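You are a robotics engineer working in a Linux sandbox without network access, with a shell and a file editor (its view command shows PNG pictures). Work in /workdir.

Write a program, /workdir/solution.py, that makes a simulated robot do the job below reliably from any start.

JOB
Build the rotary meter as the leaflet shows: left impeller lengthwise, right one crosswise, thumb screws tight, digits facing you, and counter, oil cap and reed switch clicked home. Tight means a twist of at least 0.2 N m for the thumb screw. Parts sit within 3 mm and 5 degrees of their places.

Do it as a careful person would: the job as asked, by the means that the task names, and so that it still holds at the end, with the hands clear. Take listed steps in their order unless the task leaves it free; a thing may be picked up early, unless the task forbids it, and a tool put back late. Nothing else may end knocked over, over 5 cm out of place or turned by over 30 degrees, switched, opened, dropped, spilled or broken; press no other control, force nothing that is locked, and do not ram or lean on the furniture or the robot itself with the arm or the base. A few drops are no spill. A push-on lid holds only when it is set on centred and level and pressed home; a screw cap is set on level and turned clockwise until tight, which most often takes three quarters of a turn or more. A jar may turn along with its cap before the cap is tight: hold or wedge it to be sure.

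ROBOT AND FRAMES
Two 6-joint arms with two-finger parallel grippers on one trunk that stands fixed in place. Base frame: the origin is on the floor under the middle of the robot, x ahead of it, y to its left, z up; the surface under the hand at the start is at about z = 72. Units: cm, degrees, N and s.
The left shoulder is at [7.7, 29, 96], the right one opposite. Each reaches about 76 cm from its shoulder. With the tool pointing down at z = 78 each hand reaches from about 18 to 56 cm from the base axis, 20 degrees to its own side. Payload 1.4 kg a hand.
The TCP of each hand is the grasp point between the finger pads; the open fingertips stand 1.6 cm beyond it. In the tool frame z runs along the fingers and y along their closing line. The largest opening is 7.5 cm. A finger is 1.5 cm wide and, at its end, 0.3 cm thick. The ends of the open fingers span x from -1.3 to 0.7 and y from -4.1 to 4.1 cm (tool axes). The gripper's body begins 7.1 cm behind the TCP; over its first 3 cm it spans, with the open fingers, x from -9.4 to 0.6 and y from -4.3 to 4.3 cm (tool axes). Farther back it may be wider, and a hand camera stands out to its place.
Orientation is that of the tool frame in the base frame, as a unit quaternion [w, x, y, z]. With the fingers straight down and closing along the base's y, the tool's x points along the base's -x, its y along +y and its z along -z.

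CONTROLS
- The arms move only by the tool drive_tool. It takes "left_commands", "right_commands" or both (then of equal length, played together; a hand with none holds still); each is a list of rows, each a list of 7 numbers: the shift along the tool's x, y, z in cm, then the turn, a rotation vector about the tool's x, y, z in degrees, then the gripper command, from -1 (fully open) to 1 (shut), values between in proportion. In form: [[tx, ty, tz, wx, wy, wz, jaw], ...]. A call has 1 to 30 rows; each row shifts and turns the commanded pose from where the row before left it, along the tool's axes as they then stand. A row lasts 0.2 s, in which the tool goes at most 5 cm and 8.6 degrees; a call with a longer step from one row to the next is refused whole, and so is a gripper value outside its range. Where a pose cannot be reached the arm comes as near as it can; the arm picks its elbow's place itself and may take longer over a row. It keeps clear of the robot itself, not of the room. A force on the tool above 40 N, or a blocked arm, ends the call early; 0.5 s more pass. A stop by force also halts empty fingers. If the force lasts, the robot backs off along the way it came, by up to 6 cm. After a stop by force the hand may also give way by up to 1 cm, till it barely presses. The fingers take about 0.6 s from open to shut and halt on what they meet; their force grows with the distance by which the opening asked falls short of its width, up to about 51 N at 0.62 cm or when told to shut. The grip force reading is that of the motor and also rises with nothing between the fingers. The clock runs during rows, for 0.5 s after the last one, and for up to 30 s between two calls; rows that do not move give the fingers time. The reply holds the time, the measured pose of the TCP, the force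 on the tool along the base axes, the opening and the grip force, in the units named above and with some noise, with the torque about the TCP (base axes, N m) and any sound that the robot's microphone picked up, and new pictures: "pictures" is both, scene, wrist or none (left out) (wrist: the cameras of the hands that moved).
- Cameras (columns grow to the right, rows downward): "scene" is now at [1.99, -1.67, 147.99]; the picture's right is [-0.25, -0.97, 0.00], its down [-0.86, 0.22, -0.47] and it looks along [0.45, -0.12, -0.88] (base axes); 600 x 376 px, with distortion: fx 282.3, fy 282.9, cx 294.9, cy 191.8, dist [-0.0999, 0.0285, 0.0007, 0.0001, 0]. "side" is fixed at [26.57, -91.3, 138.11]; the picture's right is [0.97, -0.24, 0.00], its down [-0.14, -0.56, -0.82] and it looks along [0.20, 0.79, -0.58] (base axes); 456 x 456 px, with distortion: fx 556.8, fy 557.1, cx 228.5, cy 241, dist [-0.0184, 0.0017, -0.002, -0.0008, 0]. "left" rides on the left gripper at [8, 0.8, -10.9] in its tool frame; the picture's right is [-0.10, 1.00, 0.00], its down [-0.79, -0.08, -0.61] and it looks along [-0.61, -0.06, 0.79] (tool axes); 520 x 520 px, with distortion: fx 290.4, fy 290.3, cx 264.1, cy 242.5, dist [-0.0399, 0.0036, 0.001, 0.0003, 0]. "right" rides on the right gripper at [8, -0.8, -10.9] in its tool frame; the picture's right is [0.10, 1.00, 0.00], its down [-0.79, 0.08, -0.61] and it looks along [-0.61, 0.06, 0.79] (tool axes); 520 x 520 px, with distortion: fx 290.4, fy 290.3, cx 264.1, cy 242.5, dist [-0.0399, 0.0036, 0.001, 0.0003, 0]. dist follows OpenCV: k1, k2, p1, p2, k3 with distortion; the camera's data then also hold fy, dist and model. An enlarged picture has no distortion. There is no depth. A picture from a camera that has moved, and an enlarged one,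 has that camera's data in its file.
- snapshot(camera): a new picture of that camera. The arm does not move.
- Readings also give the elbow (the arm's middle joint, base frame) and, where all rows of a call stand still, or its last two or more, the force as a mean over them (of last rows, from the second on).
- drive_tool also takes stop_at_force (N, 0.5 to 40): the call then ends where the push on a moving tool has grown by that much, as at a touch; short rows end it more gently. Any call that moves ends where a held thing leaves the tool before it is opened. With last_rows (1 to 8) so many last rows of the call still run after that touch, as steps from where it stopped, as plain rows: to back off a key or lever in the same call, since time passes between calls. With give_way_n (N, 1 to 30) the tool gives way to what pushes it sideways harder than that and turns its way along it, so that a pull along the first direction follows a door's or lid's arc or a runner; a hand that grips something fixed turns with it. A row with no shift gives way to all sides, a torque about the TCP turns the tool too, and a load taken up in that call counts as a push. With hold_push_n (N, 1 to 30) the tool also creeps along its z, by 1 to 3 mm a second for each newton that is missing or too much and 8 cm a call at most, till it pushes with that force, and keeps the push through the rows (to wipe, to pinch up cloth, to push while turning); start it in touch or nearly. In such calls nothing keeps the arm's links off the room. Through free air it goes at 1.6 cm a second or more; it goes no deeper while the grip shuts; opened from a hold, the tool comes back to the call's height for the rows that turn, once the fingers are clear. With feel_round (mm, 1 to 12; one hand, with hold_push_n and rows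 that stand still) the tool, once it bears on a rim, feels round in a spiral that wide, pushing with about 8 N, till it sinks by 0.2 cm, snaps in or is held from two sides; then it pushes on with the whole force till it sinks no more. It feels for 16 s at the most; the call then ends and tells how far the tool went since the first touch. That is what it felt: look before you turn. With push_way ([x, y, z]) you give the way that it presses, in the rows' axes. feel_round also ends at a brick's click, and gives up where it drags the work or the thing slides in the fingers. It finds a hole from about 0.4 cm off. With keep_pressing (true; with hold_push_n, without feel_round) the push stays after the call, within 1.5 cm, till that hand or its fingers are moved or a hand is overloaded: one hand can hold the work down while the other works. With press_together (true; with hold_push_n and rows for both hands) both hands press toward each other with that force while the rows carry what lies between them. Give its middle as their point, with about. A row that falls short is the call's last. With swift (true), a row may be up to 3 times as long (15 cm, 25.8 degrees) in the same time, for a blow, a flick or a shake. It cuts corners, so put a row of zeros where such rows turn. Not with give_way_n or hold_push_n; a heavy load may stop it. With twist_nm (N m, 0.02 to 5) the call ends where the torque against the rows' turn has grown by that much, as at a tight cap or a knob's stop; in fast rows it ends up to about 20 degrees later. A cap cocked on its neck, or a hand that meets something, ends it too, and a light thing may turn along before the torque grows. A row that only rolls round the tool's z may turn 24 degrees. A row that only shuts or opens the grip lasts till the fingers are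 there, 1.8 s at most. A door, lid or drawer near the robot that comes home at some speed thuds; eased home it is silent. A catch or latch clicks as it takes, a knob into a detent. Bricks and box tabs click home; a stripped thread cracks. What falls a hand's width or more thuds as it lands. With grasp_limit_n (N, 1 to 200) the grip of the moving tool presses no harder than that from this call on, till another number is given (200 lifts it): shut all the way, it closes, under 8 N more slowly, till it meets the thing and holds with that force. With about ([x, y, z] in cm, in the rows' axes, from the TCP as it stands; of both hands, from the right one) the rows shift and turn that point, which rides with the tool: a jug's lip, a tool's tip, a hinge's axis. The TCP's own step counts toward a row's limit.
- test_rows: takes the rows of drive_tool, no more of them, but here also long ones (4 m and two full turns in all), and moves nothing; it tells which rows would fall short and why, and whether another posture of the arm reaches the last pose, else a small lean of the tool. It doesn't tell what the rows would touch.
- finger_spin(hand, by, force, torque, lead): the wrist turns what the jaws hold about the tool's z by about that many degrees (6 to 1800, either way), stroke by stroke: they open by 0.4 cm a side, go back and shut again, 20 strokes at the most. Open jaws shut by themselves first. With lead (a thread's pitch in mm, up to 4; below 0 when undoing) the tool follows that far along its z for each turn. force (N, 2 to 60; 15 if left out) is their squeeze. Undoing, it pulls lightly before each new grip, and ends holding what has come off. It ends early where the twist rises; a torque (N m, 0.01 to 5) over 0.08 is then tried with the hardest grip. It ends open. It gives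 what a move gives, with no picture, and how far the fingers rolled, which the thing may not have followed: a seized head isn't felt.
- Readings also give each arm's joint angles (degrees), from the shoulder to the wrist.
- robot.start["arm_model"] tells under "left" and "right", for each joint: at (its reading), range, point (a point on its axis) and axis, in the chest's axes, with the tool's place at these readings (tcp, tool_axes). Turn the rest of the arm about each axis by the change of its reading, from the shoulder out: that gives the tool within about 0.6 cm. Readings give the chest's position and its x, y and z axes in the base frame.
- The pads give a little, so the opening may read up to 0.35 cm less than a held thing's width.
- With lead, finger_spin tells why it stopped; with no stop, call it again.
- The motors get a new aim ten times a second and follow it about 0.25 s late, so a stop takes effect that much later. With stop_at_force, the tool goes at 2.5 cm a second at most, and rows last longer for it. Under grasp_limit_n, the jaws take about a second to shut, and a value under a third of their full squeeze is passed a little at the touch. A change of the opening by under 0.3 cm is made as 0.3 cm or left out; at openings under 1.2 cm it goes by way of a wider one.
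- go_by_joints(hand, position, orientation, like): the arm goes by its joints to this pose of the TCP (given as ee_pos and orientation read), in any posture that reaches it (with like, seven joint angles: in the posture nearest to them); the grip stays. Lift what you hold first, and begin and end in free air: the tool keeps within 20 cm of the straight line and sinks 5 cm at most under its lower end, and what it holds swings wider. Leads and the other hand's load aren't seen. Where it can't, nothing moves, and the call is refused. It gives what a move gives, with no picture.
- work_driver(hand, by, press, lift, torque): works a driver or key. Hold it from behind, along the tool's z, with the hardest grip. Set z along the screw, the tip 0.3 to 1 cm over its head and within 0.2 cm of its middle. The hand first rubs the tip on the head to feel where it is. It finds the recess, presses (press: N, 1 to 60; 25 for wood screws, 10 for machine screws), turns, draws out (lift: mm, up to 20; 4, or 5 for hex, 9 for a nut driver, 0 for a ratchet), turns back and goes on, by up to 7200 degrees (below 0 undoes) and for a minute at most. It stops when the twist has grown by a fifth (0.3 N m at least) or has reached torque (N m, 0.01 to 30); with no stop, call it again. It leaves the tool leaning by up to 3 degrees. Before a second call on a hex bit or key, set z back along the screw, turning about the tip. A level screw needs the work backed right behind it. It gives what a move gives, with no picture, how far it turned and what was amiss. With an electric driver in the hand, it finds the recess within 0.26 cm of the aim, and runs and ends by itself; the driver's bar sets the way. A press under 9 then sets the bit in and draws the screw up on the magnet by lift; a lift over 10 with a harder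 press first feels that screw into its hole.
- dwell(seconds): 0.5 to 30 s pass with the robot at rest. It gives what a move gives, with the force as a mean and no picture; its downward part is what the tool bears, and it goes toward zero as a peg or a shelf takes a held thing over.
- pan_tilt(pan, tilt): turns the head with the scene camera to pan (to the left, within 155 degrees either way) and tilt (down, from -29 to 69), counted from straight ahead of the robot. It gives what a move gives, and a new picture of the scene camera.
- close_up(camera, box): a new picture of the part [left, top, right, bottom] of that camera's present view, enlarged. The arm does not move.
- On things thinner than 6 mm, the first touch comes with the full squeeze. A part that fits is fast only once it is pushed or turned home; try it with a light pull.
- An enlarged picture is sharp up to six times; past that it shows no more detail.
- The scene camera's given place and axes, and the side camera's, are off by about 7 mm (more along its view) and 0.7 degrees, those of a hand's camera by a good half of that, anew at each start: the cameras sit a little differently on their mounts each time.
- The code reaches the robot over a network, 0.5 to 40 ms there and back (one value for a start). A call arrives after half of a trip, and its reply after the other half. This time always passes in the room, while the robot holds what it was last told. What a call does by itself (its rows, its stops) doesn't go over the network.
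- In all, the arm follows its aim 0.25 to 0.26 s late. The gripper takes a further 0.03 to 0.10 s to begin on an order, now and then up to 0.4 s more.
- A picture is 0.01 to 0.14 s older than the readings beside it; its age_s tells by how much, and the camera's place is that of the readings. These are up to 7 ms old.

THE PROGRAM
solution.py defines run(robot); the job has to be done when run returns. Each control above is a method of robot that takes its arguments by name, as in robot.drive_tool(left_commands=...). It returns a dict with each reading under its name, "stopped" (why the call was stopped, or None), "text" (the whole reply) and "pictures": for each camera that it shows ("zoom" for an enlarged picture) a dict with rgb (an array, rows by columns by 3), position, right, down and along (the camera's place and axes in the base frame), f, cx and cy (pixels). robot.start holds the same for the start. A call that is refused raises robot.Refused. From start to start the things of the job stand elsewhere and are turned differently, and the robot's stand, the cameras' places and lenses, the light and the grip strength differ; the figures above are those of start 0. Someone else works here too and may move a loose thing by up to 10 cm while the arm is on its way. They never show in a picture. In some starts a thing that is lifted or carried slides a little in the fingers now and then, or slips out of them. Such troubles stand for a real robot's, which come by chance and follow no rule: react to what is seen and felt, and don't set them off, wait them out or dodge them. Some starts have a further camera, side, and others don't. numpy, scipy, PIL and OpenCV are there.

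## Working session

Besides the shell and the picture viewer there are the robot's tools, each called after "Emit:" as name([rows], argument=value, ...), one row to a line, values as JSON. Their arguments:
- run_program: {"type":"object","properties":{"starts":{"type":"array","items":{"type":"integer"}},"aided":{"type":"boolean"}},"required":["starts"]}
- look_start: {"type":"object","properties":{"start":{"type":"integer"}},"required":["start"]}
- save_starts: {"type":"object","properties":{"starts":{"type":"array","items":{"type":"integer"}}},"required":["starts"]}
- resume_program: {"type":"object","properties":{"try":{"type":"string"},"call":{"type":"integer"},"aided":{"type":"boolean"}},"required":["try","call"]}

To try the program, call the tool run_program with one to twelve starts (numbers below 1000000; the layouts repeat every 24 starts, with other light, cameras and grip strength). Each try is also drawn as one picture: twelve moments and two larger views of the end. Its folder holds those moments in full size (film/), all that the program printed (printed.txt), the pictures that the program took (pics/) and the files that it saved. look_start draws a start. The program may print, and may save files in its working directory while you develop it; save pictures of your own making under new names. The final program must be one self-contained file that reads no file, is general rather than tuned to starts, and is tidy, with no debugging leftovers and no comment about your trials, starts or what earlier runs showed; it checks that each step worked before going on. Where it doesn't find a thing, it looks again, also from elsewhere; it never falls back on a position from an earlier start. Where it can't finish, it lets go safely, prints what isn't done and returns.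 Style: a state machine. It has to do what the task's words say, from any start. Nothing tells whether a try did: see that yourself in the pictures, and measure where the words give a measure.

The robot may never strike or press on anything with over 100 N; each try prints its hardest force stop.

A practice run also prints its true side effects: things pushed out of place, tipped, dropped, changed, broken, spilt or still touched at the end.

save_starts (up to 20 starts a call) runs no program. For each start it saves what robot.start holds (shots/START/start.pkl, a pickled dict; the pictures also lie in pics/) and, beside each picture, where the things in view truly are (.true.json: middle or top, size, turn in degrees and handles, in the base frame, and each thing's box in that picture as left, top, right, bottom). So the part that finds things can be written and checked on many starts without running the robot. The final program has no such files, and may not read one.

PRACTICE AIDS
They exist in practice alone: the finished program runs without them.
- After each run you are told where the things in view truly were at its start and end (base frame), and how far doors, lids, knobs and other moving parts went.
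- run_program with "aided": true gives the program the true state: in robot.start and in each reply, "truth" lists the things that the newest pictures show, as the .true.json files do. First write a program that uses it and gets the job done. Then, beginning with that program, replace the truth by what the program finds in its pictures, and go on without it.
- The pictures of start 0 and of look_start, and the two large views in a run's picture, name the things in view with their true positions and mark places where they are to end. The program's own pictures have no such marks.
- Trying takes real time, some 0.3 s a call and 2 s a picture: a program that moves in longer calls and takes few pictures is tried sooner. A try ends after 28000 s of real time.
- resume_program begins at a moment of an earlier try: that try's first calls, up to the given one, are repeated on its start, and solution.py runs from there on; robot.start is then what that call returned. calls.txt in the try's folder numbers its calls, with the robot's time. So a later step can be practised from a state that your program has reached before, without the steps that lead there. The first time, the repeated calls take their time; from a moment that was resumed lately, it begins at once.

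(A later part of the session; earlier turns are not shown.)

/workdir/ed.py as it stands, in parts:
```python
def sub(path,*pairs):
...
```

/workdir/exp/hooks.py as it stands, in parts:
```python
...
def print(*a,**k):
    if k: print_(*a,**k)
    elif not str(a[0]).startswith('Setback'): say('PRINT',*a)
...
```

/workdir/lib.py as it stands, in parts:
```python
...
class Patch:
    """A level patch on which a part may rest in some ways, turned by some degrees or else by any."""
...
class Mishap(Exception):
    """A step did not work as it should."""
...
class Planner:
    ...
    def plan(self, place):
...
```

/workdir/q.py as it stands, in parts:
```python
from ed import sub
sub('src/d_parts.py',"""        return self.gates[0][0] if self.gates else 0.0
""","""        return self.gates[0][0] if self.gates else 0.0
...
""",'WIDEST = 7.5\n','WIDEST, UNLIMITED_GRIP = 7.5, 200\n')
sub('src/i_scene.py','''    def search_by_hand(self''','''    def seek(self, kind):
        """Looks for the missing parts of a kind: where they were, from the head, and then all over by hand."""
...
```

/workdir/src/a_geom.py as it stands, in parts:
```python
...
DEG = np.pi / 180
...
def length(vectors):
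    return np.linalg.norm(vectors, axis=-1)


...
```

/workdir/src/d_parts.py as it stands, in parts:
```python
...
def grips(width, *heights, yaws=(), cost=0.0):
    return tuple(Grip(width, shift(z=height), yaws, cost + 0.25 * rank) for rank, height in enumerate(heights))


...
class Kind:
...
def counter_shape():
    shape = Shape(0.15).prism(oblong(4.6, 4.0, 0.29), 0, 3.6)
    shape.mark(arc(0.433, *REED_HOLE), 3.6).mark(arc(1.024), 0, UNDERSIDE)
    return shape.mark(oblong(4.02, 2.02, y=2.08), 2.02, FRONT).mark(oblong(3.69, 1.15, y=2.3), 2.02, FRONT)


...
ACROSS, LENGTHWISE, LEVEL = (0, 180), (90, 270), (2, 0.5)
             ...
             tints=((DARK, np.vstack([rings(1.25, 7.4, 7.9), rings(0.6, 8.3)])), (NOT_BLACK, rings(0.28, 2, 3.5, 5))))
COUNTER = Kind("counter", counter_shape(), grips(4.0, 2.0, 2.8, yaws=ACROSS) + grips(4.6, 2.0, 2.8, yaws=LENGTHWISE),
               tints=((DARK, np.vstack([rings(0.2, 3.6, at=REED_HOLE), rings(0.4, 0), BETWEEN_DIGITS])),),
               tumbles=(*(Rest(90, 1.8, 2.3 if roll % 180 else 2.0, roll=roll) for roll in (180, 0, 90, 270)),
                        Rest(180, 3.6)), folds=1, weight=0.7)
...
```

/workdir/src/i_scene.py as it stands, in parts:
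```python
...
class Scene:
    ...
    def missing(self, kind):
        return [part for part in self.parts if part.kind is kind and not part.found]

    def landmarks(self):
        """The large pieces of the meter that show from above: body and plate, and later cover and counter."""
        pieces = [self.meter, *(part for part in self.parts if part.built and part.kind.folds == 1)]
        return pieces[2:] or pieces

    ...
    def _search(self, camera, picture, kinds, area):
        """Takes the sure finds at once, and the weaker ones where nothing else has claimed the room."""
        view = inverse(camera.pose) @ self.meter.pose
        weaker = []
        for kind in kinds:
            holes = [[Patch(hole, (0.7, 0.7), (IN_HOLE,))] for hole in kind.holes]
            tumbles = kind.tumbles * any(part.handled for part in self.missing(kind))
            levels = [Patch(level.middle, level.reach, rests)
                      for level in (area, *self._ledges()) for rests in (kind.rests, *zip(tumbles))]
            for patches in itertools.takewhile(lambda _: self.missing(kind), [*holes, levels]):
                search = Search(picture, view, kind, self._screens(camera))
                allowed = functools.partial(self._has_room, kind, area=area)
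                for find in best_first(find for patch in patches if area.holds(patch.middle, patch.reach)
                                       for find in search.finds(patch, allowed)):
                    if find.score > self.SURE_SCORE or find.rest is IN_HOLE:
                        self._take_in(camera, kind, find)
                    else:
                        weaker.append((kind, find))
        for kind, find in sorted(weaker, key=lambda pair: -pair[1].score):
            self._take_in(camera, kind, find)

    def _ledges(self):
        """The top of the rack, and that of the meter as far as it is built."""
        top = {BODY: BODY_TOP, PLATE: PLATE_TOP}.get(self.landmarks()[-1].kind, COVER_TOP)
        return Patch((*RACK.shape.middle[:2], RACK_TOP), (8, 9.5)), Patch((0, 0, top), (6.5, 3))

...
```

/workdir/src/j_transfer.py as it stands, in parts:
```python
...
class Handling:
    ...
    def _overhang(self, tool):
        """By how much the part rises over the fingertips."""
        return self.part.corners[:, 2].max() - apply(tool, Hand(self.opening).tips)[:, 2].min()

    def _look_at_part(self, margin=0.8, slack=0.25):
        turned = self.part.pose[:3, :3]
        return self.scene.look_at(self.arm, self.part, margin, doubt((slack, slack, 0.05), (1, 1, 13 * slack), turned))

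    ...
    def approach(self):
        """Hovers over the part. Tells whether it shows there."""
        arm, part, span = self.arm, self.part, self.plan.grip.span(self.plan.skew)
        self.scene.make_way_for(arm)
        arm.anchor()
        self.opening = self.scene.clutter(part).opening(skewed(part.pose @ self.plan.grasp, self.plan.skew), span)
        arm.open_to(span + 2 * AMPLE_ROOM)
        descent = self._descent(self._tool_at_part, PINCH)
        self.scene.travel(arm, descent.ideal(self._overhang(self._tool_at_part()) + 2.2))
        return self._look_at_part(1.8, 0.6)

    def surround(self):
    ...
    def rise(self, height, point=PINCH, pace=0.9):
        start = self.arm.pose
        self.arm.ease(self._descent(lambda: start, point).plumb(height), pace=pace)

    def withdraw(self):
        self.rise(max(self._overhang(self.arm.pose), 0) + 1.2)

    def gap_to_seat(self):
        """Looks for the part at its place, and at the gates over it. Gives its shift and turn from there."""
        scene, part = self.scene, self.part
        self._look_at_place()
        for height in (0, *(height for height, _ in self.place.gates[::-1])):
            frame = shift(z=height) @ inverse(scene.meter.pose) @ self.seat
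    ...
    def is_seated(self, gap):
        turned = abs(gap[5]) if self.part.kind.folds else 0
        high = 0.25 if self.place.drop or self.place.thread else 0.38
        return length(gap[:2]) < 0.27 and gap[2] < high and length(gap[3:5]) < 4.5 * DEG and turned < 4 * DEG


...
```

View /tmp/m.png

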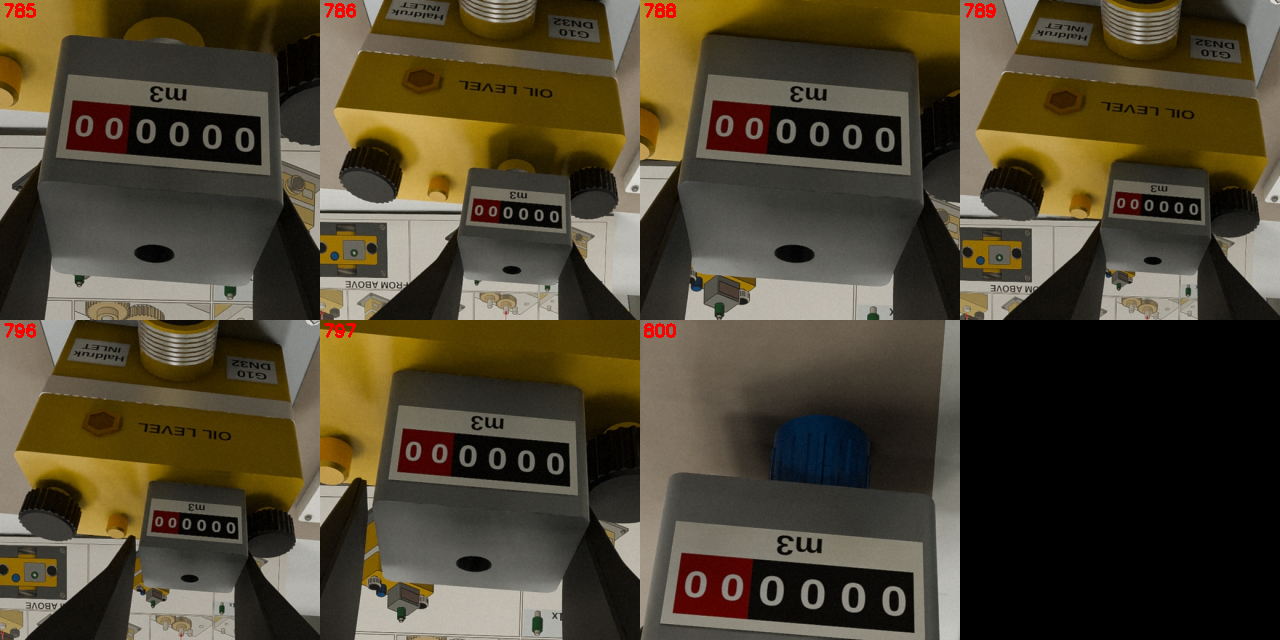

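```bash
cd /workdir; sed -n 722,746p runs/032_start123/calls.txt; cat src/h_plan.py; cat src/b_kin.py
```

```text
722 1541.6 s drive_tool
723 1541.7 s close_up
724 1541.7 s close_up
725 1543.1 s drive_tool
726 1544.5 s drive_tool
727 1545.8 s drive_tool
728 1547.1 s drive_tool
729 1548.4 s drive_tool
730 1548.5 s close_up
731 1548.5 s close_up
732 1550.5 s drive_tool
733 1550.6 s close_up
734 1550.7 s close_up
735 1552.7 s drive_tool
736 1554.6 s drive_tool
737 1556.7 s drive_tool
738 1558.8 s drive_tool
739 1560.3 s drive_tool
740 1562.5 s drive_tool
741 1562.5 s close_up
742 1562.6 s close_up
743 1564.3 s go_by_joints
744 1569.0 s drive_tool
745 1569.0 s close_up
746 1574.1 s drive_tool
# ---------------------------------------------------------------------------
# Planning: which hand takes a part how, and by what way it goes
# ---------------------------------------------------------------------------

DOWN = pose(rotation=np.diag([-1.0, 1.0, -1.0]))
YAWS = np.arange(0, 360, 10)
LEAST_ROOM, AMPLE_ROOM = 0.2, 1.2       # between an open finger and the part


class Grasps:
    """All ways to hold a kind of part: one row for each grip and pitch, one column for each yaw.

    spare tells by how much fingers that come from the side may stay back, and still reach past the part's axis.
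    """

    def __init__(self, kind):
        rows = [self._row(kind, grip, pitch * DEG) for grip in kind.grips for pitch in grip.pitches]
        self.frames, self.grips, self.spare, self.costs = map(np.array, zip(*rows))
        self.period = len(YAWS) // kind.folds if kind.folds else 1

    @staticmethod
    def _row(kind, grip, pitch):
        frames = turn("z", YAWS * DEG) @ grip.frame @ turn("y", -pitch) @ DOWN @ pose(-PINCH)
        skin = apply(inverse(frames), kind.shape.skin[::3])
        fingers, rest = Hand(grip.width).distances(skin)
        room = np.where(abs(skin[..., 1]) > grip.width / 2 + 0.1, fingers, 1).min(1)
        fits = (room > 0.12) & (rest.min(1) > 1.2) & np.isin(YAWS, grip.yaws or YAWS)
        spare = 0.6 + (0.55 * abs(np.cos(pitch)) - 0.22) / abs(np.sin(pitch)) if abs(pitch) > 44 * DEG else 0.01
        end_on = not kind.folds and length(apply(frames[0], Hand(0).camera[:3, 3])[:2]) < 4.8
        unseen = 1.5 * end_on * max(grip.frame[2, 3] - 1.4, 0)
        return frames, grip, spare, np.where(fits, grip.cost + unseen + 30 * np.maximum(0.3 - room, 0), np.inf)


@functools.cache
def grasps_of(kind):
    return Grasps(kind)


def off_the_table(tools, hand):
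    """Tool poses, drawn back along their z as far as it takes for the fingertips to clear the table."""
    sunk = np.maximum(TABLE + 0.03 - apply(tools, hand.tips)[..., 2].min(-1), 0)
    raised = np.array(tools)
    raised[..., :3, 3] += tools[..., :3, 2] * (sunk / np.minimum(tools[..., 2, 2], -0.1))[..., None]
    return raised


def skewed(tools, angle):
    """Tool poses, turned about the plumb line through the point that pinches."""
    turned = turn("z", angle) @ tools
    turned[..., :3, 3] += apply(tools - turned, PINCH)
    return turned


def tightness(room, scale):
    """The cost of having only so much room."""
    return np.where(room > 0.02, (scale / np.maximum(room, 0.02)) ** 2, np.inf)


class Clutter:
    """What stands on the table, as points of its skin; shunned are tool poses at which something has failed."""

    CELL, CORNER, CELLS = 0.5, np.array([-40.0, -100.0]), (300, 400)

    def __init__(self, points, shunned=()):
        self.points, self.shunned = points, shunned
        heights = np.full(self.CELLS, TABLE, np.float32)
        heights[:int((DECK_FRONT + 1 - self.CORNER[0]) / self.CELL)] = DECK_TOP + 1
        np.maximum.at(heights, self._cells(points), points[:, 2])
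        self.tops = cv2.morphologyEx(heights, cv2.MORPH_CLOSE, np.ones((5, 5), np.uint8))
        self.heights = cv2.dilate(heights, cv2.getStructuringElement(cv2.MORPH_ELLIPSE, (11, 11)))

    def including(self, points):
        return Clutter(np.vstack([self.points, points]), self.shunned)

    def _cells(self, points):
        cells = np.clip((points[..., :2] - self.CORNER) / self.CELL, 0, np.subtract(self.CELLS, 1)).astype(int)
        return cells[..., 0], cells[..., 1]

    def height_near(self, points):
        return self.heights[self._cells(points)]

    def covers(self, points):
        return self.tops[self._cells(points)] > np.maximum(points[..., 2], TABLE + 0.3)

    def blockage(self, eyes, targets):
        """For about how many cm each line of sight runs through things."""
        return self.covers(np.linspace(targets, eyes, 50)[4:]).mean(0) * length(eyes - targets)

    def clearances(self, tools, hand):
        """For each tool pose and the way down to it, the room round the fingers and round the rest of the hand."""
        away = self.points - tools[:, :3, 3].mean(0)
        near = self.points[length(away[:, :2]) < 19]
        rooms = np.full(len(tools), 9.0), apply(tools, hand.corners)[..., 2].min(1) - TABLE
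        for rise in (0.0, 2.5):
            distances = hand.distances(apply(inverse(tools), near - rise * UP).astype(np.float32))
            rooms = [np.minimum(room, gaps.min(1, initial=9)) for room, gaps in zip(rooms, distances)]
            near = near[near[:, 2] > tools[:, 2, 3].min()]
        return rooms

    def room(self, points, above=0.2):
        """How far, seen from above, points lie from all that rises higher than so much over the table."""
        return KDTree(self.points[self.points[:, 2] > TABLE + above, :2]).query(points[..., :2])[0]

    def opening(self, tool, width):
        """How wide to open the fingers round a part: as wide as the things next to it allow."""
        room = self.clearances(tool[None], Hand(width + 2 * LEAST_ROOM))[0][0]
        most = AMPLE_ROOM if abs(tool[2, 1]) < 0.1 else 1.5 * LEAST_ROOM
        return min(width + 2 * np.clip(LEAST_ROOM + 0.6 * room, LEAST_ROOM, most), WIDEST)

    def route(self, arm, goal, clearance=2.0):
        """Joints from where the arm is to the goal's, raised over whatever lies between."""
        linkage = arm.linkage
        tools = linkage.tool(np.linspace(arm.joints, goal, 60))
        hands = [Hand(width, linkage.mirror) for width in (arm.width, WIDEST * (1 - arm.jaw) / 2)]
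        points = np.vstack([part for hand in hands for part in (hand.tips, hand.corners)])
        if arm.held:
            points = np.vstack([points, apply(arm.held.frame, arm.held.shape.skin[::5])])
        swept = apply(tools, points)
        level = tools[:, 2, 3] + np.maximum((self.height_near(swept) + clearance - swept[..., 2]).max(1), 0)
        level = maximum_filter1d(level, 15)
        raised = tools.copy()
        raised[:, 2, 3] = np.minimum(np.maximum.accumulate(level), np.maximum.accumulate(level[::-1])[::-1])
        path = linkage.joints(np.array([tools[0], *raised, tools[-1]]), min(arm.joints[2], goal[2], linkage.STRETCHED))
        return timed(linkage, path, 14 if arm.held else 19)


def timed(linkage, path, speed):
    """Rows along a path of joints, with a soft start and end; speed is in cm/s."""
    tools = linkage.tool(path)
    gaps = np.array([gap_between(a, b) for a, b in zip(tools, tools[1:])])
    slowness = 1 + np.maximum(linkage.STRETCHED - path[1:, 2], 0) / (12 * DEG)
    run = np.r_[0, np.cumsum(slowness * np.maximum(length(gaps[:, :3]), 25 * length(gaps[:, 3:])))]
    steps = np.convolve(np.ones(1 + int(run[-1] / (0.2 * speed))), (1, 3, 3, 2, 0.7))
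    marks = np.cumsum(steps) / steps.sum() * run[-1]
    return np.array([np.interp(marks, run, angles) for angles in path.T]).T


class Access:
    """The cost of each grasp, by each arm, of a part at a frame, to which the hand goes down from rise above.

    The room that a row of grasps has among the clutter is counted in only when that row is checked.
    """

    def __init__(self, arms, clutter, kind, frame, rise=2.5, push=0.0, skew=0.0):
        self.arms, self.clutter, self.grasps, self.rise, self.skew = arms, clutter, grasps_of(kind), rise, skew
        self.tools = skewed(frame @ self.grasps.frames, skew)
        self.costs = np.full((len(arms), *self.grasps.costs.shape), np.inf)
        self.checked = set()
        usable = np.isfinite(self.grasps.costs) & (self.tools[..., 2, 2] < -0.2)
        tools = self.tools[usable]
        pitch, lean = -np.arcsin(tools[:, 2, :2].T) / DEG
        awkward = self.grasps.costs[usable] / 2 + ((pitch - 8) / 50) ** 2 + (lean / 25) ** 2 + 6 * abs(skew)
        for tool in clutter.shunned:
            awkward += 1.5 * np.exp(-(((tools - tool) * (3, 3, 3, 0.3)) ** 2).sum((1, 2)))
        for arm, costs in zip(arms, self.costs):
            margin = np.minimum(arm.margin(tools), arm.margin(shift(z=rise) @ tools))
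            cramped = np.where(margin > 0, 1.5 * np.exp(-abs(margin) / (10 * DEG)), np.inf)
            q = arm.linkage.joints(tools)
            stretched = (np.maximum(60 - q[:, 2] / DEG, 0) / 14) ** 3
            weak = 0.3 * np.maximum(push - arm.strength(q, PINCH), 0) if push else 0
            costs[usable] = awkward + cramped + stretched + weak

    def check(self, side, row):
        """Tells whether the row was still to be checked."""
        costs = self.costs[side, row]
        usable = np.isfinite(costs)
        if (side, row) in self.checked or not usable.any():
            return False
        self.checked.add((side, row))
        hand = Hand(self.grasps.grips[row].span(self.skew) + 2 * LEAST_ROOM, self.arms[side].linkage.mirror)
        tools = off_the_table(self.tools[row, usable], hand)
        drawn_back = length((tools - self.tools[row, usable])[:, :3, 3]) / self.grasps.spare[row]
        tips = apply(tools, hand.tips)[..., 2].min(1) - TABLE
        fingers, rest = self.clutter.clearances(tools, hand)
        looking = shift(z=max(self.rise - 2.3, 0.2)) @ tools
        hidden = self.clutter.blockage(apply(looking, hand.camera[:3, 3]), apply(looking, PINCH))
        costs[usable] += (np.where(drawn_back < 1, 3 * drawn_back ** 2, np.inf) + np.clip(2 * hidden - 1, 0, 6)
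                          + tightness(tips + 0.05, 0.08) + tightness(fingers, 0.25) + tightness(rest, 0.9))
        return True

    def least(self):
        while self.check(*np.unravel_index(self.costs.argmin(), self.costs.shape)[:2]):
            pass
        return self.costs.min()


@dataclass
class Plan:
    """A hand takes a part with the tool at grasp in the part's frame, and sets it at a place, turned by spin."""

    cost: float
    arm: Arm
    part: Thing
    grasp: np.ndarray
    grip: Grip
    place: Place
    spin: np.ndarray
    skew: float = 0.0           # the fingers come down askew by this angle, and turn the part as they close
    sweep: np.ndarray = None    # or it shoves the part there, with the tool at these poses in the part's frame


def cheapest(plans):
    return min(plans, key=lambda plan: plan.cost)


def plan_strokes(arms, clutter, meter, screw, place):
    """The hold at which each stroke on a screw begins, and the angle that the hand can turn from there."""
    access = Access(arms, clutter, screw.kind, meter @ place.frame)
    columns = range(3, 13)
    while True:
        totals = np.array([sum(np.roll(access.costs, k, 2) for k in range(count + 1)) / (count + 1) + 30 / count
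                           for count in columns])
        widest, side, row, first = np.unravel_index(totals.argmin(), totals.shape)
        if not access.check(side, row):
            break
    spin = turn("z", yaw_of(inverse(meter) @ screw.pose))
    grasp = inverse(spin) @ access.grasps.frames[row, first]
    plan = Plan(totals.min(), arms[side], screw, grasp, access.grasps.grips[row], place, spin)
    return plan, YAWS[columns[widest]] * DEG


class Planner:
    """Finds the cheapest way to bring a part to a place: at once, or by first moving it to where it is handier."""

    DETOUR, SHOVE = 3.0, 2.0

    def __init__(self, arms, clutter, meter, part):
        self.arms, self.clutter, self.meter, self.part = arms, clutter, meter, part
        self.grasps = grasps_of(part.kind)
        self.taking = Access(arms, clutter, part.kind, part.pose)
        if part.shape.radius < 2.5 and abs(part.pose[2, 2]) < 0.2 and self.taking.least() > 3:
            askew = [Access(arms, clutter, part.kind, part.pose, skew=skew * DEG) for skew in (-30, -15, 15, 30)]
            self.taking = min([self.taking, *askew], key=Access.least)

    def plan(self, place):
        setting = self._access(place)
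        best = self._best(self.taking, setting, place)
        if not np.isfinite(setting.least()):
            return best
        if best.cost > self.DETOUR + self.taking.least() + setting.least() + 0.7:
            best = cheapest([best, *self._detours(setting, place)])
        if best.cost > 4 * self.DETOUR and self.part.kind.tumbles and self.part.pose[2, 2] < 0.5:
            best = cheapest([best, *self._turnings(setting, place)])
        trouble = self.taking.least() if np.isfinite(best.cost) else np.inf
        shoves = self._shoves() if trouble > self.SHOVE + 1 else ()
        return cheapest([shove for shove in shoves if shove.cost < trouble] or [best])

    def _shoves(self):
        """Ways to swing the part round with the closed fingers. Their cost counts in that of taking it then."""
        for lever, way in itertools.product(self.part.kind.levers, (-1, 1)):
            end, pivot = apply(self.part.pose, (lever.end, lever.pivot))
            if max(end[2], pivot[2]) < TABLE + 1.5:
                start = end - way * (lever.half_width + 1.6) * unit(np.cross(UP, end - pivot))
                swings = pose(pivot) @ turn("z", way * np.arange(0, 121, 15) * DEG) @ pose(-pivot)
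                yield from self._swings(swings @ self.part.pose, apply(swings, np.r_[start[:2], TABLE + 1.0]))

    def _swings(self, frames, spots):
        """The fingers begin a step short of the part, so they go a step farther than it does."""
        kind, clutter = self.part.kind, self.clutter
        skins = apply(frames, kind.shape.skin)
        taking = [min(Access(self.arms, clutter, kind, frame).least(), 20) for frame in frames]
        pushing = [Access(self.arms, clutter.including(skin), SPOT, pose(spot)) for skin, spot in zip(skins, spots)]
        for end in range(2, len(frames) - 1):
            while True:
                total = np.mean([access.costs for access in pushing[:end + 2]], 0)
                side, row, column = np.unravel_index(total.argmin(), total.shape)
                if not any([access.check(side, row) for access in pushing[:end + 2]]):
                    break
            cost = self.SHOVE + total.min() / 2 + np.mean(taking[end - 1:end + 2])
            cost += 40 * clutter.covers(skins[:end + 1]).mean(1).max()
            sweep = inverse(self.part.pose) @ [access.tools[row, column] for access in pushing[:end + 2]]
            place = Place("mat", kind, inverse(self.meter) @ frames[end])
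            yield Plan(cost, self.arms[side], self.part, sweep[0], SPOT.grips[0], place, np.eye(4), sweep=sweep)

    def _detours(self, setting, place):
        """Ways by a spare place, until one is found that can hardly be bettered."""
        least = self.DETOUR + self.taking.least() + setting.least()
        best = np.inf
        for count, spare in enumerate(self._spare_places()):
            if best <= least + 1 + 0.05 * count:
                return
            resting = self._access(spare)
            detour = self._best(self.taking, resting, spare)
            detour.cost += self.DETOUR + self._best(resting, setting, place).cost
            best = min(best, detour.cost)
            yield detour

    def _turnings(self, setting, place):
        """Ways to lay a fallen part on its side anew. For a quarter turn so low down it is let go a little early."""
        kind = self.part.kind
        goals = [setting, *map(self._access, itertools.islice(self._spare_places(), 24))]
        onward = [0, *(self.DETOUR + self._best(goal, setting, place).cost for goal in goals[1:])]
        sides = [rest for rest in kind.tumbles if rest.lying] or kind.rests[1:2]
        for spare in itertools.islice(self._mat_places(sides, 0.8 * (self.part.pose[2, 2] < -0.5)), 120):
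            resting = self._access(spare)
            turning = self._best(self.taking, resting, spare)
            if np.isfinite(turning.cost):
                costs = [self._best(resting, goal, place).cost for goal in goals]
                turning.cost += self.DETOUR + np.add(costs, onward).min()
                yield turning

    def _access(self, place):
        frame = shift(z=place.drop) @ self.meter @ place.frame
        return Access(self.arms, self.clutter, place.kind, frame, place.entry + 1.5, place.clicks)

    def _best(self, taking, setting, place):
        """Grasps that differ by a turn after which the part looks the same are one and the same hold."""
        period = self.grasps.period
        ends = [end.costs.reshape(*end.costs.shape[:2], -1, period) for end in (taking, setting)]
        while True:
            total = ends[0].min(2) + ends[1].min(2)
            side, row, phase = np.unravel_index(total.argmin(), total.shape)
            if not (taking.check(side, row) or setting.check(side, row)):
                break
        first, last = (costs[side, row, :, phase].argmin() * period + phase for costs in ends)
        return Plan(total.min(), self.arms[side], self.part, self.grasps.frames[row, first], self.grasps.grips[row],
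                    place, turn("z", (YAWS[last] - YAWS[first]) * DEG), taking.skew)

    def _spare_places(self):
        """Empty holes of the rack, then the mat, on which the slender parts are laid down."""
        kind = self.part.kind
        girth = length(kind.shape.corners[:, :2]).max()
        for hole in kind.holes:
            if self.clutter.room(apply(self.meter, hole), RACK_TOP + 0.5) > girth + 0.5:
                yield Place("rack", kind, shift(*hole), ((RACK_TOP - hole[2], 0),))
        yield from self._mat_places([kind.rests[bool(kind.holes)]])

    def _mat_places(self, rests, drop=0.0):
        """Free spots that both hands reach well."""
        kind, room = self.part.kind, self.clutter.room
        spots = np.array(list(itertools.product(range(-28, 29, 2), range(-18, 13, 2), (0,))))
        points = apply(self.meter, spots)
        awkward = np.max([abs(length((points - arm.linkage.base)[:, :2]) - 40) for arm in self.arms], 0)
        awkward += 5 * np.maximum(kind.shape.radius + 3 - room(points), 0)
        frames = [turn("z", yaw * DEG) @ rest.frame
                  for rest in rests for yaw in range(0, 360, 30 if rest.lying or kind.folds else 360)]
        for _ in range(5):
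            spot = spots[awkward.argmin()]
            awkward[length(spots - spot) < 7] = np.inf
            for frame in frames:
                frame = pose(spot - apply(frame, kind.shape.middle) * (1, 1, 0)) @ frame
                if room(apply(self.meter @ frame, kind.shape.skin)).min() > 1.2:
                    yield Place("mat", kind, frame, drop=drop, leeway=0.6, push=0)


# ---------------------------------------------------------------------------
# Kinematics of one arm
# ---------------------------------------------------------------------------

class Linkage:
    """Joints: swing, shoulder, elbow, wrist pitch, wrist yaw, roll; alike for both arms."""

    SHOULDER, UPPER, FORE, FORE_SIDE, WRIST, HAND, CRANK = 2.0, 26.4, 24.5, 6.0, 7.39, 16.64, 4.4
    TOOL = pose((HAND, 0, -CRANK), [[0, 0, 1], [0, 1, 0], [-1, 0, 0]])
    LOW = np.array([-140, -80, 24, -84, -82, -113]) * DEG
    HIGH = np.array([140, 110, 165, 84, 82, 113]) * DEG
    BEYOND = np.array([5, 5, 6, 3.5, 5, 4.5]) * DEG     # so far the aims may lie outside that working range
    STRETCHED = 55 * DEG                                # with a straighter elbow, friction reads as a large force

    def __init__(self, start, side):
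        chest = pose(start["chest position"], np.array(start["chest axes"]).T)
        points = apply(chest, start["arm_model"][side]["point"])
        self.base = np.r_[points[0, :2], points[1, 2]]
        self.mirror = 1 if side == "right" else -1

    def from_reading(self, angles):
        swing, shoulder, _, elbow, pitch, yaw, roll = angles
        return np.array([self.mirror * swing, shoulder, elbow, pitch,
                         self.mirror * (90 - yaw), self.mirror * roll]) * DEG

    def frames(self, q):
        """The frame after each joint, and that of the tool."""
        q = np.moveaxis(np.asarray(q), -1, 0)
        links = (pose(self.base) @ turn("z", q[0]),
                 shift(self.SHOULDER) @ turn("y", q[1]),
                 shift(z=self.UPPER) @ turn("y", q[2] - np.pi / 2),
                 shift(self.FORE, 0, self.FORE_SIDE) @ turn("y", q[3]),
                 shift(self.WRIST) @ turn("z", q[4]),
                 turn("x", q[5]),
                 self.TOOL)
        return list(itertools.accumulate(links, np.matmul))

    def tool(self, q):
        return self.frames(q)[-1]

    def jacobian(self, q, point=(0, 0, 0)):
        """Shift of a point of the tool and turn of the tool per radian of each joint."""
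        frames = self.frames(q)
        axes = np.stack([frame[..., :3, k] for frame, k in zip(frames, (2, 1, 1, 1, 2, 0))], -1)
        levers = apply(frames[-1], point)[..., None] - np.stack([frame[..., :3, 3] for frame in frames[:6]], -1)
        return np.concatenate([np.cross(axes, levers, axis=-2), axes], -2)

    def joints(self, tool, least_elbow=LOW[2]):
        """Joint angles for one or many tool poses; what is too far is met in height only."""
        hand = tool @ inverse(self.TOOL)
        wrist = hand[..., :3, 3] - self.base
        swing = np.arctan2(wrist[..., 1], wrist[..., 0])
        local = turn("z", -swing) @ hand
        yaw = np.arcsin(np.clip(local[..., 1, 0], -1, 1))
        dip = np.arctan2(-local[..., 2, 0], local[..., 0, 0])
        roll = np.arctan2(-local[..., 1, 2], local[..., 1, 1])
        out = np.hypot(wrist[..., 0], wrist[..., 1]) - self.SHOULDER - self.WRIST * np.cos(dip)
        up = wrist[..., 2] + self.WRIST * np.sin(dip)
        fore = np.hypot(self.FORE, self.FORE_SIDE)
        least_bend = least_elbow - 1e-4 - np.arctan2(self.FORE_SIDE, self.FORE)
        longest = self.UPPER ** 2 + fore ** 2 + 2 * self.UPPER * fore * np.cos(least_bend)
        out = np.minimum(out, np.sqrt(np.maximum(longest - up ** 2, 0)))
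        bend = np.arccos(np.clip((out ** 2 + up ** 2 - self.UPPER ** 2 - fore ** 2)
                                 / (2 * self.UPPER * fore), -1, 1))
        shoulder = np.arctan2(out, up) - np.arctan2(fore * np.sin(bend), self.UPPER + fore * np.cos(bend))
        elbow = bend + np.arctan2(self.FORE_SIDE, self.FORE)
        return np.stack([swing, shoulder, elbow, dip + np.pi / 2 - shoulder - elbow, yaw, roll], -1)

    def margin(self, q):
        """How far the joints are from the nearest end of their working range."""
        return np.minimum(q - self.LOW, self.HIGH - q).min(-1)
```

```bash
cd /workdir; cmp solution.py sol_v1.py; cat > solution.py <<'E'
import numpy as np
from scipy.spatial.transform import Rotation
def show(tag, r):
    print(tag, r["t"], r["right_ee_pos"], r["right_ft_force"], r["right_width"], r["right_grasp_force"], r["right_joint angles"], r["right_orientation"], r["stopped"], flush=True)
def run(robot):
    r = robot.start
    print(r["text"][:900])
    show("start", r)
    robot.close_up(camera="right", box=[130, 130, 400, 400])
    robot.snapshot(camera="scene")
    q = r["right_orientation"]; R = Rotation.from_quat(np.roll(q, -1)).as_matrix()
    jaw = 1 - 2 * 5.25 / 7.5
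    r = robot.drive_tool(right_commands=[[0, 0, 0, 0, 0, 0, jaw]] * 5); show("open", r)
    robot.close_up(camera="right", box=[130, 130, 400, 400])
    up = R.T @ [0, 0, 0.25]
    for k in range(7):
        r = robot.drive_tool(right_commands=[[*up, 0, 0, 0, jaw]] * 4 + [[0, 0, 0, 0, 0, 0, jaw]] * 2); show("up", r)
        robot.close_up(camera="right", box=[130, 130, 400, 400])
E
```

```text
(no output)
```

Emit:
resume_program(try="032_start123", call=738)

```text
start 123: the program ran to its end; ended at 1573 s after 18 calls; force stops 0; side effects: none; picture: runs/033_start123/film.png
truly, at the start (base frame, cm): impeller middle [65.5, 10.0, 77.6], turned -65.0 degrees; dowel pin middle [51.5, 11.0, 74.2], turned -90.0 degrees; ball bearing middle [41.7, -2.4, 72.6], turned -57.0 degrees; timing gear middle [38.2, 10.6, 72.7], turned 27.0 degrees; impeller middle [63.9, -9.4, 73.1], turned -180.0 degrees; dowel pin middle [51.5, 5.5, 74.2], turned -90.0 degrees; ball bearing middle [37.9, -7.3, 72.6], turned 30.0 degrees; timing gear middle [41.6, -12.7, 72.7], turned -14.0 degrees; head plate middle [64.7, -38.4, 72.7], turned -50.0 degrees; magnet coupling middle [37.7, -27.8, 72.6], turned 167.0 degrees; gear cover middle [47.3, -27.0, 74.5], turned 71.0 degrees; thumb screw middle [58.1, 9.8, 76.6], turned -90.0 degrees; thumb screw middle [58.1, 0.8, 76.6], turned -90.0 degrees; oil cap middle [36.8, -23.4, 72.9], turned -10.0 degrees; counter middle [49.5, -42.1, 73.8], turned -127.0 degrees; reed switch middle [47.0, -6.0, 74.0], turned 90.0 degrees
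truly, at the end (base frame, cm): impeller middle [56.5, -14.0, 77.7], turned -89.0 degrees; dowel pin middle [58.3, -20.1, 78.5], turned -101.0 degrees; ball bearing middle [56.5, -14.0, 79.1], turned -95.0 degrees; timing gear middle [56.5, -17.1, 80.4], turned 52.0 degrees; impeller middle [56.5, -17.1, 77.7], turned -1.0 degrees; dowel pin middle [58.3, -10.9, 78.5], turned -124.0 degrees; ball bearing middle [56.5, -17.1, 79.1], turned -83.0 degrees; timing gear middle [56.5, -14.0, 80.4], turned 78.0 degrees; head plate middle [56.4, -15.6, 78.6], turned -90.0 degrees; magnet coupling middle [56.5, -14.0, 81.7], turned -136.0 degrees; gear cover middle [56.4, -15.6, 81.7], turned -90.0 degrees; thumb screw middle [56.1, -20.8, 81.1], turned -164.0 degrees; thumb screw middle [56.1, -10.2, 81.1], turned -158.0 degrees; oil cap middle [36.8, -23.4, 72.9], turned -10.0 degrees; counter middle [56.4, -14.0, 85.1], turned -90.0 degrees; reed switch middle [47.0, -6.0, 74.0], turned 90.0 degrees
t: 1558.8
left_ee_pos: [13.43, 49.72, 102.44]
left_orientation: [0.127, -0.577, 0.802, 0.083]
left_ft_force: [0.9, 0.0, 0.9]
left_wrist_torque: [0.04, 0.01, 0.02]
left_width: 2.22
left_grasp_force: 0.1
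left_joint angles: [-69.9, -18.8, 0.0, 109.5, 71.9, 89.7, 1.6]
left_elbow: [3.82, 23.89, 121.0]
right_ee_pos: [56.24, -14.36, 86.56]
right_orientation: [0.199, 0.016, 0.98, -0.002]
right_ft_force: [2.0, 1.7, 2.5]
right_wrist_torque: [-0.1, -0.04, -0.04]
right_width: 4.52
right_grasp_force: 58.3
right_joint angles: [18.2, 50.7, 0.0, 58.3, 49.3, 97.6, 18.6]
right_elbow: [27.31, -23.01, 112.68]
right joints allow a turn about the tool's z of: [100.0, -140.0]
chest position: [-0.01, -0.02, 95.99]
chest axes: [[1.0, 0.0, 0.0001], [0.0, 1.0, 0.0], [-0.0001, 0.0, 1.0]]
head pan, tilt: [-13.8, 52.4]
start 1558.8 [56.24, -14.36, 86.56] [2.0, 1.7, 2.5] 4.52 58.3 [18.2, 50.7, 0.0, 58.3, 49.3, 97.6, 18.6] [0.199, 0.016, 0.98, -0.002] None
open 1560.6 [56.18, -14.55, 86.59] [4.6, 1.4, 2.0] 5.23 0.1 [18.0, 50.6, 0.0, 58.4, 49.4, 97.6, 18.3] [0.198, 0.016, 0.98, -0.004] None
up 1562.3 [56.18, -14.53, 86.62] [1.8, -0.1, -1.7] 5.23 0.3 [18.0, 50.6, 0.0, 58.2, 49.5, 97.6, 18.3] [0.199, 0.015, 0.98, -0.004] None
up 1564.1 [56.21, -14.49, 86.69] [-6.8, -2.5, -11.9] 5.23 0.7 [18.1, 50.7, 0.0, 57.8, 49.9, 97.6, 18.3] [0.198, 0.015, 0.98, -0.004] None
up 1565.8 [55.99, -14.47, 87.89] [-3.1, -0.9, -2.7] 5.23 0.6 [18.1, 51.3, 0.0, 53.8, 54.4, 97.4, 18.3] [0.189, 0.013, 0.982, -0.005] None
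up 1567.6 [55.68, -14.54, 88.7] [-1.7, -1.3, -2.7] 5.23 0.0 [18.1, 51.4, 0.0, 51.5, 57.4, 97.3, 18.3] [0.18, 0.013, 0.984, -0.007] None
up 1569.3 [55.86, -14.49, 90.1] [-3.4, -0.8, -2.8] 5.23 0.1 [18.1, 51.7, 0.0, 48.1, 60.2, 97.3, 18.3] [0.185, 0.013, 0.983, -0.005] None
up 1571.1 [55.89, -14.5, 91.16] [-3.8, -1.5, -2.6] 5.23 0.1 [18.1, 51.9, 0.0, 45.2, 62.7, 97.3, 18.3] [0.186, 0.013, 0.983, -0.005] None
up 1572.8 [55.98, -14.45, 92.67] [-4.0, -1.8, -3.3] 5.23 0.0 [18.1, 52.4, 0.0, 41.0, 66.0, 97.3, 18.3] [0.19, 0.014, 0.982, -0.004] None
```

```bash
cd /workdir; cp sol_v1.py solution.py; ls runs | tail -2; cat runs/033*/printed.txt
```

```text
032_start131
033_start123
t: 1558.8
left_ee_pos: [13.43, 49.72, 102.44]
left_orientation: [0.127, -0.577, 0.802, 0.083]
left_ft_force: [0.9, 0.0, 0.9]
left_wrist_torque: [0.04, 0.01, 0.02]
left_width: 2.22
left_grasp_force: 0.1
left_joint angles: [-69.9, -18.8, 0.0, 109.5, 71.9, 89.7, 1.6]
left_elbow: [3.82, 23.89, 121.0]
right_ee_pos: [56.24, -14.36, 86.56]
right_orientation: [0.199, 0.016, 0.98, -0.002]
right_ft_force: [2.0, 1.7, 2.5]
right_wrist_torque: [-0.1, -0.04, -0.04]
right_width: 4.52
right_grasp_force: 58.3
right_joint angles: [18.2, 50.7, 0.0, 58.3, 49.3, 97.6, 18.6]
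right_elbow: [27.31, -23.01, 112.68]
right joints allow a turn about the tool's z of: [100.0, -140.0]
chest position: [-0.01, -0.02, 95.99]
chest axes: [[1.0, 0.0, 0.0001], [0.0, 1.0, 0.0], [-0.0001, 0.0, 1.0]]
head pan, tilt: [-13.8, 52.4]
start 1558.8 [56.24, -14.36, 86.56] [2.0, 1.7, 2.5] 4.52 58.3 [18.2, 50.7, 0.0, 58.3, 49.3, 97.6, 18.6] [0.199, 0.016, 0.98, -0.002] None
open 1560.6 [56.18, -14.55, 86.59] [4.6, 1.4, 2.0] 5.23 0.1 [18.0, 50.6, 0.0, 58.4, 49.4, 97.6, 18.3] [0.198, 0.016, 0.98, -0.004] None
up 1562.3 [56.18, -14.53, 86.62] [1.8, -0.1, -1.7] 5.23 0.3 [18.0, 50.6, 0.0, 58.2, 49.5, 97.6, 18.3] [0.199, 0.015, 0.98, -0.004] None
up 1564.1 [56.21, -14.49, 86.69] [-6.8, -2.5, -11.9] 5.23 0.7 [18.1, 50.7, 0.0, 57.8, 49.9, 97.6, 18.3] [0.198, 0.015, 0.98, -0.004] None
up 1565.8 [55.99, -14.47, 87.89] [-3.1, -0.9, -2.7] 5.23 0.6 [18.1, 51.3, 0.0, 53.8, 54.4, 97.4, 18.3] [0.189, 0.013, 0.982, -0.005] None
up 1567.6 [55.68, -14.54, 88.7] [-1.7, -1.3, -2.7] 5.23 0.0 [18.1, 51.4, 0.0, 51.5, 57.4, 97.3, 18.3] [0.18, 0.013, 0.984, -0.007] None
up 1569.3 [55.86, -14.49, 90.1] [-3.4, -0.8, -2.8] 5.23 0.1 [18.1, 51.7, 0.0, 48.1, 60.2, 97.3, 18.3] [0.185, 0.013, 0.983, -0.005] None
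up 1571.1 [55.89, -14.5, 91.16] [-3.8, -1.5, -2.6] 5.23 0.1 [18.1, 51.9, 0.0, 45.2, 62.7, 97.3, 18.3] [0.186, 0.013, 0.983, -0.005] None
up 1572.8 [55.98, -14.45, 92.67] [-4.0, -1.8, -3.3] 5.23 0.0 [18.1, 52.4, 0.0, 41.0, 66.0, 97.3, 18.3] [0.19, 0.014, 0.982, -0.004] None
```

```bash
cd /workdir; cat > /tmp/e.py <<'E'
from ed import sub
sub('src/j_transfer.py',
'''    def withdraw(self):
        self.rise(max(self._overhang(self.arm.pose), 0) + 1.2)
''','''    def withdraw(self):
        """Rises till the fingers are clear of the part. One that is caught in a gap takes a harder pull."""
        for beyond in (1.2, 3.5, 5.5):
            self.rise(max(self._overhang(self.arm.pose), 0) + beyond)
            if self._overhang(self.arm.pose) < -0.2:
                return
        raise Mishap(f"the fingers do not come clear of the {self.part.kind.name}")
''',
'''        return length(gap[:2]) < 0.27 and gap[2] < high and length(gap[3:5]) < 4.5 * DEG and turned < 4 * DEG
''','''        return length(gap[:2]) < 0.27 and -0.9 < gap[2] < high and length(gap[3:5]) < 4.5 * DEG and turned < 4 * DEG
''',
'''        return self._look_at_part(1.8, 0.6)
''','''        return self._look_at_part(1.8, 0.6) and not self.scene.is_built_twin(part)
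''')
sub('src/i_scene.py',
'''    def landmarks(self):
''','''    def is_built_twin(self, part):
        """Whether what is taken for a part is the other one of its kind, which has been built in."""
        return any(other.built and other.kind is part.kind and length(other.middle - part.middle) < 1.2
                   for other in self.parts if other is not part)

    def landmarks(self):
''',
'''            tumbles = kind.tumbles * any(part.handled for part in self.missing(kind))
            levels = [Patch(level.middle, level.reach, rests)
                      for level in (area, *self._ledges()) for rests in (kind.rests, *zip(tumbles))]
''','''            fallen = any(part.handled for part in self.missing(kind))
            levels = [Patch(level.middle, level.reach, rests) for level in (area, *self._ledges()[:1 + fallen])
                      for rests in (kind.rests, *zip(kind.tumbles * fallen))]
''',
'''        """The top of the rack, and that of the meter as far as it is built."""
''','''        """The top of the rack, and that of the meter as far as it is built, on which a part may have fallen."""
''')
sub('src/d_parts.py',
'''COUNTER = Kind("counter", counter_shape(), grips(4.0, 2.0, 2.8, yaws=ACROSS) + grips(4.6, 2.0, 2.8, yaws=LENGTHWISE),
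''','''COUNTER = Kind("counter", counter_shape(),
               grips(4.0, 2.0, 2.8, yaws=ACROSS) + grips(4.6, 2.0, 3.15, 2.8, yaws=LENGTHWISE, cost=1),
''')
E
PYTHONPATH=/workdir python3 /tmp/e.py; python3 build.py; awk 'length>120' solution.py; cat plan.py; cat src/f_belief.py | sed -n 40,100p; ls runs/031_start99 | head -30; cat ckl.py
```

```text
from dev import *
import os
class FA:
    def __init__(s,st,h): s.linkage=s.nominal=Linkage(st,h);s.side=h;s.offsets=np.zeros(6)
    margin=Arm.margin;strength=Arm.strength;_strain=Arm._strain;MOST_STRAIN=Arm.MOST_STRAIN;STIFFNESS=Arm.STIFFNESS
class FT:
    def __init__(s,k,T): s.kind=k;s.shape=k.shape;s.pose=T;s.built=False
def layout(s):
    fn=f'/workdir/lay/lay{s}.pkl'
    if s>11:
        d=glob.glob(f'runs/01[56]_start{s}')[0];return (*pickle.load(open(glob.glob(d+'/lay*.pkl')[0],'rb')),load(d)[0][3])
    if not os.path.exists(fn):
        p=surveyed(s);known=[(BODY,np.eye(4)),(RACK,np.eye(4)),(NEIGHBOURS,np.eye(4))]
        known.append((LEAFLET,Search(p,p.T,FIGURE).finds(Patch((12,20,0),(16,10),(STANDING,),range(-10,11,10)))[0].frame))
        for t in p.truth:
            if t['name'] not in KIND: continue
            k=KIND[t['name']];c=apply(inverse(p.B),t['centre'])
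            if t['tilt']<10: f=inverse(p.B)@pose([*t['centre'][:2],t['foot_top_z'][0]])@turn('z',t['yaw']*DEG)
            else: f=Search(p,p.T,k).finds(Patch((*c[:2],0),(1,1),k.rests),lambda f:abs(tilt_of(f.frame)/DEG-t['tilt'])<10)[0].frame
            known.append((k,f))
        pickle.dump((p.B,[(k.name,f) for k,f in known],load(p.dir)[0][3]),open(fn,'wb'));surveyed.cache_clear()
    return pickle.load(open(fn,'rb'))
def check(s,B,known,st):
    arms=[FA(st,h) for h in('left','right')];T=[FT(KIND[n],B@f) for n,f in known];out=[];t0=time.time()
    for pl in LEAFLET_STEPS:
        if pl.thread:
            t=min([t for t in T if t.kind is SCREW],key=lambda t:length((t.pose-B@pl.frame)[:3,3]))
            p,sw=plan_strokes(arms,Clutter(np.vstack([apply(o.pose,o.shape.skin) for o in T if o is not t])),B,t,pl)
            out.append('T %s%.1f p%d sw%d'%(p.arm.side[0].upper(),p.cost,180-tilt_of(p.part.pose@p.grasp)/DEG,sw/DEG+.5));continue
        for i in range(4):
            P=[Planner(arms,Clutter(np.vstack([apply(o.pose,o.shape.skin) for o in T if o is not t])),B,t).plan(pl) for t in T if t.kind is pl.kind and not t.built]
            if not P: out.append('NONE '+pl.kind.name);break
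            p=min(P,key=lambda p:p.cost)
            tool=B@p.place.frame@p.spin@p.grasp
            out.append('%s %s%.1f p%d/%d%s'%(pl.kind.name.split()[-1][:3],p.arm.side[0].upper(),p.cost,180-tilt_of(p.part.pose@p.grasp)/DEG,180-tilt_of(tool)/DEG,'' if p.place is pl else ' ->'+p.place.name if p.sweep is None else ' SHOVE %d'%(gap_between(p.part.pose,B@p.place.frame)[5]/DEG)))
            p.part.pose=B@p.place.frame
            if p.place is pl: p.part.built=True;break
    print(s,'%.0fs'%(time.time()-t0),'|'.join(out),flush=True)
if __name__=='__main__':
    for s in map(int,sys.argv[1:]): check(s,*layout(s))
        self.covariance -= spread @ np.linalg.solve(np.eye(6) + information @ prior, information) @ spread.T
        self.covariance = (self.covariance + self.covariance.T) / 2
        for correct, part in zip(self.corrections, change.reshape(-1, 6)):
            correct(part)


class Node:
    """An uncertain frame that rides on a parent: another node, an arm, or with None the robot's base."""

    def __init__(self, belief, frame, covariance, parent=None):
        self.belief, self.frame, self.parent = belief, frame, parent
        self.slot = belief.add(covariance, self._correct)

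    def _correct(self, step):
        self.frame = self.frame @ nudge(step)

    @property
    def pose(self):
        return self.parent.pose @ self.frame if self.parent else self.frame

    def jacobian(self):
        rows = self.parent.jacobian() if self.parent else np.zeros((6, len(self.belief.covariance)))
        rows[:, self.slot] += adjoint(self.pose)
        return rows

    def jacobian_from(self, other):
        """How this frame, as seen from another, moves along its own axes with each unknown."""
        return adjoint(inverse(self.pose)) @ (self.jacobian() - (other.jacobian() if other else 0))

    def put(self, frame, covariance, parent=None):
        self.frame, self.parent = frame, parent
        self.belief.reset(self.slot, covariance)

    def loosen(self, covariance):
        self.belief.covariance[self.slot, self.slot] += covariance

    def hand_to(self, parent):
        """Changes the parent, and keeps the pose and all that is known about it."""
        change = np.eye(len(self.belief.covariance))
        change[self.slot] = self.jacobian_from(parent)
        self.belief.covariance = change @ self.belief.covariance @ change.T
        self.frame, self.parent = (inverse(parent.pose) @ self.pose if parent else self.pose), parent


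class Thing(Node):
    def __init__(self, belief, kind):
        super().__init__(belief, np.eye(4), doubt(1, 1))
        self.kind, self.shape = kind, kind.shape
        self.found = False
        self.match = 0.0            # how well the last picture bore it out
        self.built = None           # the place at which it sits
        self.handled = False
        self.doubtful = False       # it lies flat or has fallen, and has been seen from afar only

    @property
    def middle(self):
        return apply(self.pose, self.shape.middle)

    @property
    def corners(self):
        return apply(self.pose, self.shape.corners)
# from ckl import *; m,job=ckload('019_9','178_choose')  (run's own code, or src=path)
import sys,glob,os,types,pickle
sys.path.insert(0,'/workdir')
def ckload(run,name,src=None):
    d=os.path.abspath(glob.glob('/workdir/runs/'+run.replace('_','_start'))[0]);os.makedirs('/tmp/ckw',exist_ok=True);os.chdir('/tmp/ckw')
    m=types.ModuleType('sol');sys.modules['sol']=m;exec(open(src or d+'/solution.py').read(),m.__dict__)
    class R: n=0;last={}
    m.G_.robot=R();job,st=m.ck_load(R(),glob.glob(d+'/ck/'+name+'*')[0]);os.chdir('/workdir');return m,jobls: cannot access 'runs/031_start99': No such file or directory
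```

```bash
cd /workdir; nproc; sed -i "s/out.append('%s %s%.1f p%d\/%d%s'%(pl.kind.name.split()\[-1\]\[:3\]/out.append('%s %s%.1f p%d\/%d%s'%(pl.kind.name.split()[-1][:3]+(' w%.1f h%.2f'%(p.grip.width,p.grip.frame[2,3]) if pl.kind is COUNTER else '')/" plan.py; seq 0 23 | timeout 400 xargs -P 8 -n 1 ./py plan.py > /tmp/plan.txt 2>&1; python3 - <<'E'
for l in open('/tmp/plan.txt'):
    p=l.strip().split('|'); print(p[0].split()[:2], [x for x in p if ' w4' in x or 'inf' in x] if len(p)>1 else l[:150])
E
```

```text
2
['7', '103s'] ['cou w4.0 h2.00 R0.5 p15/15']
['3', '118s'] ['cou w4.0 h2.00 R6.0 p35/35']
['5', '129s'] ['cou w4.0 h2.00 R0.6 p19/19']
['6', '157s'] ['cou w4.0 h2.80 R2.9 p10/10']
['1', '202s'] ['cou w4.0 h2.00 R0.6 p15/15']
['2', '206s'] ['cou w4.0 h2.00 R0.5 p15/15']
['9', '136s'] ['cou w4.0 h2.00 L0.5 p25/25']
['11', '147s'] ['cou w4.0 h2.00 R0.6 p0/0']
['13', '122s'] ['cou w4.0 h2.00 R0.9 p4/4']
['0', '386s'] ['cou w4.0 h2.00 R1.6 p5/5']
```

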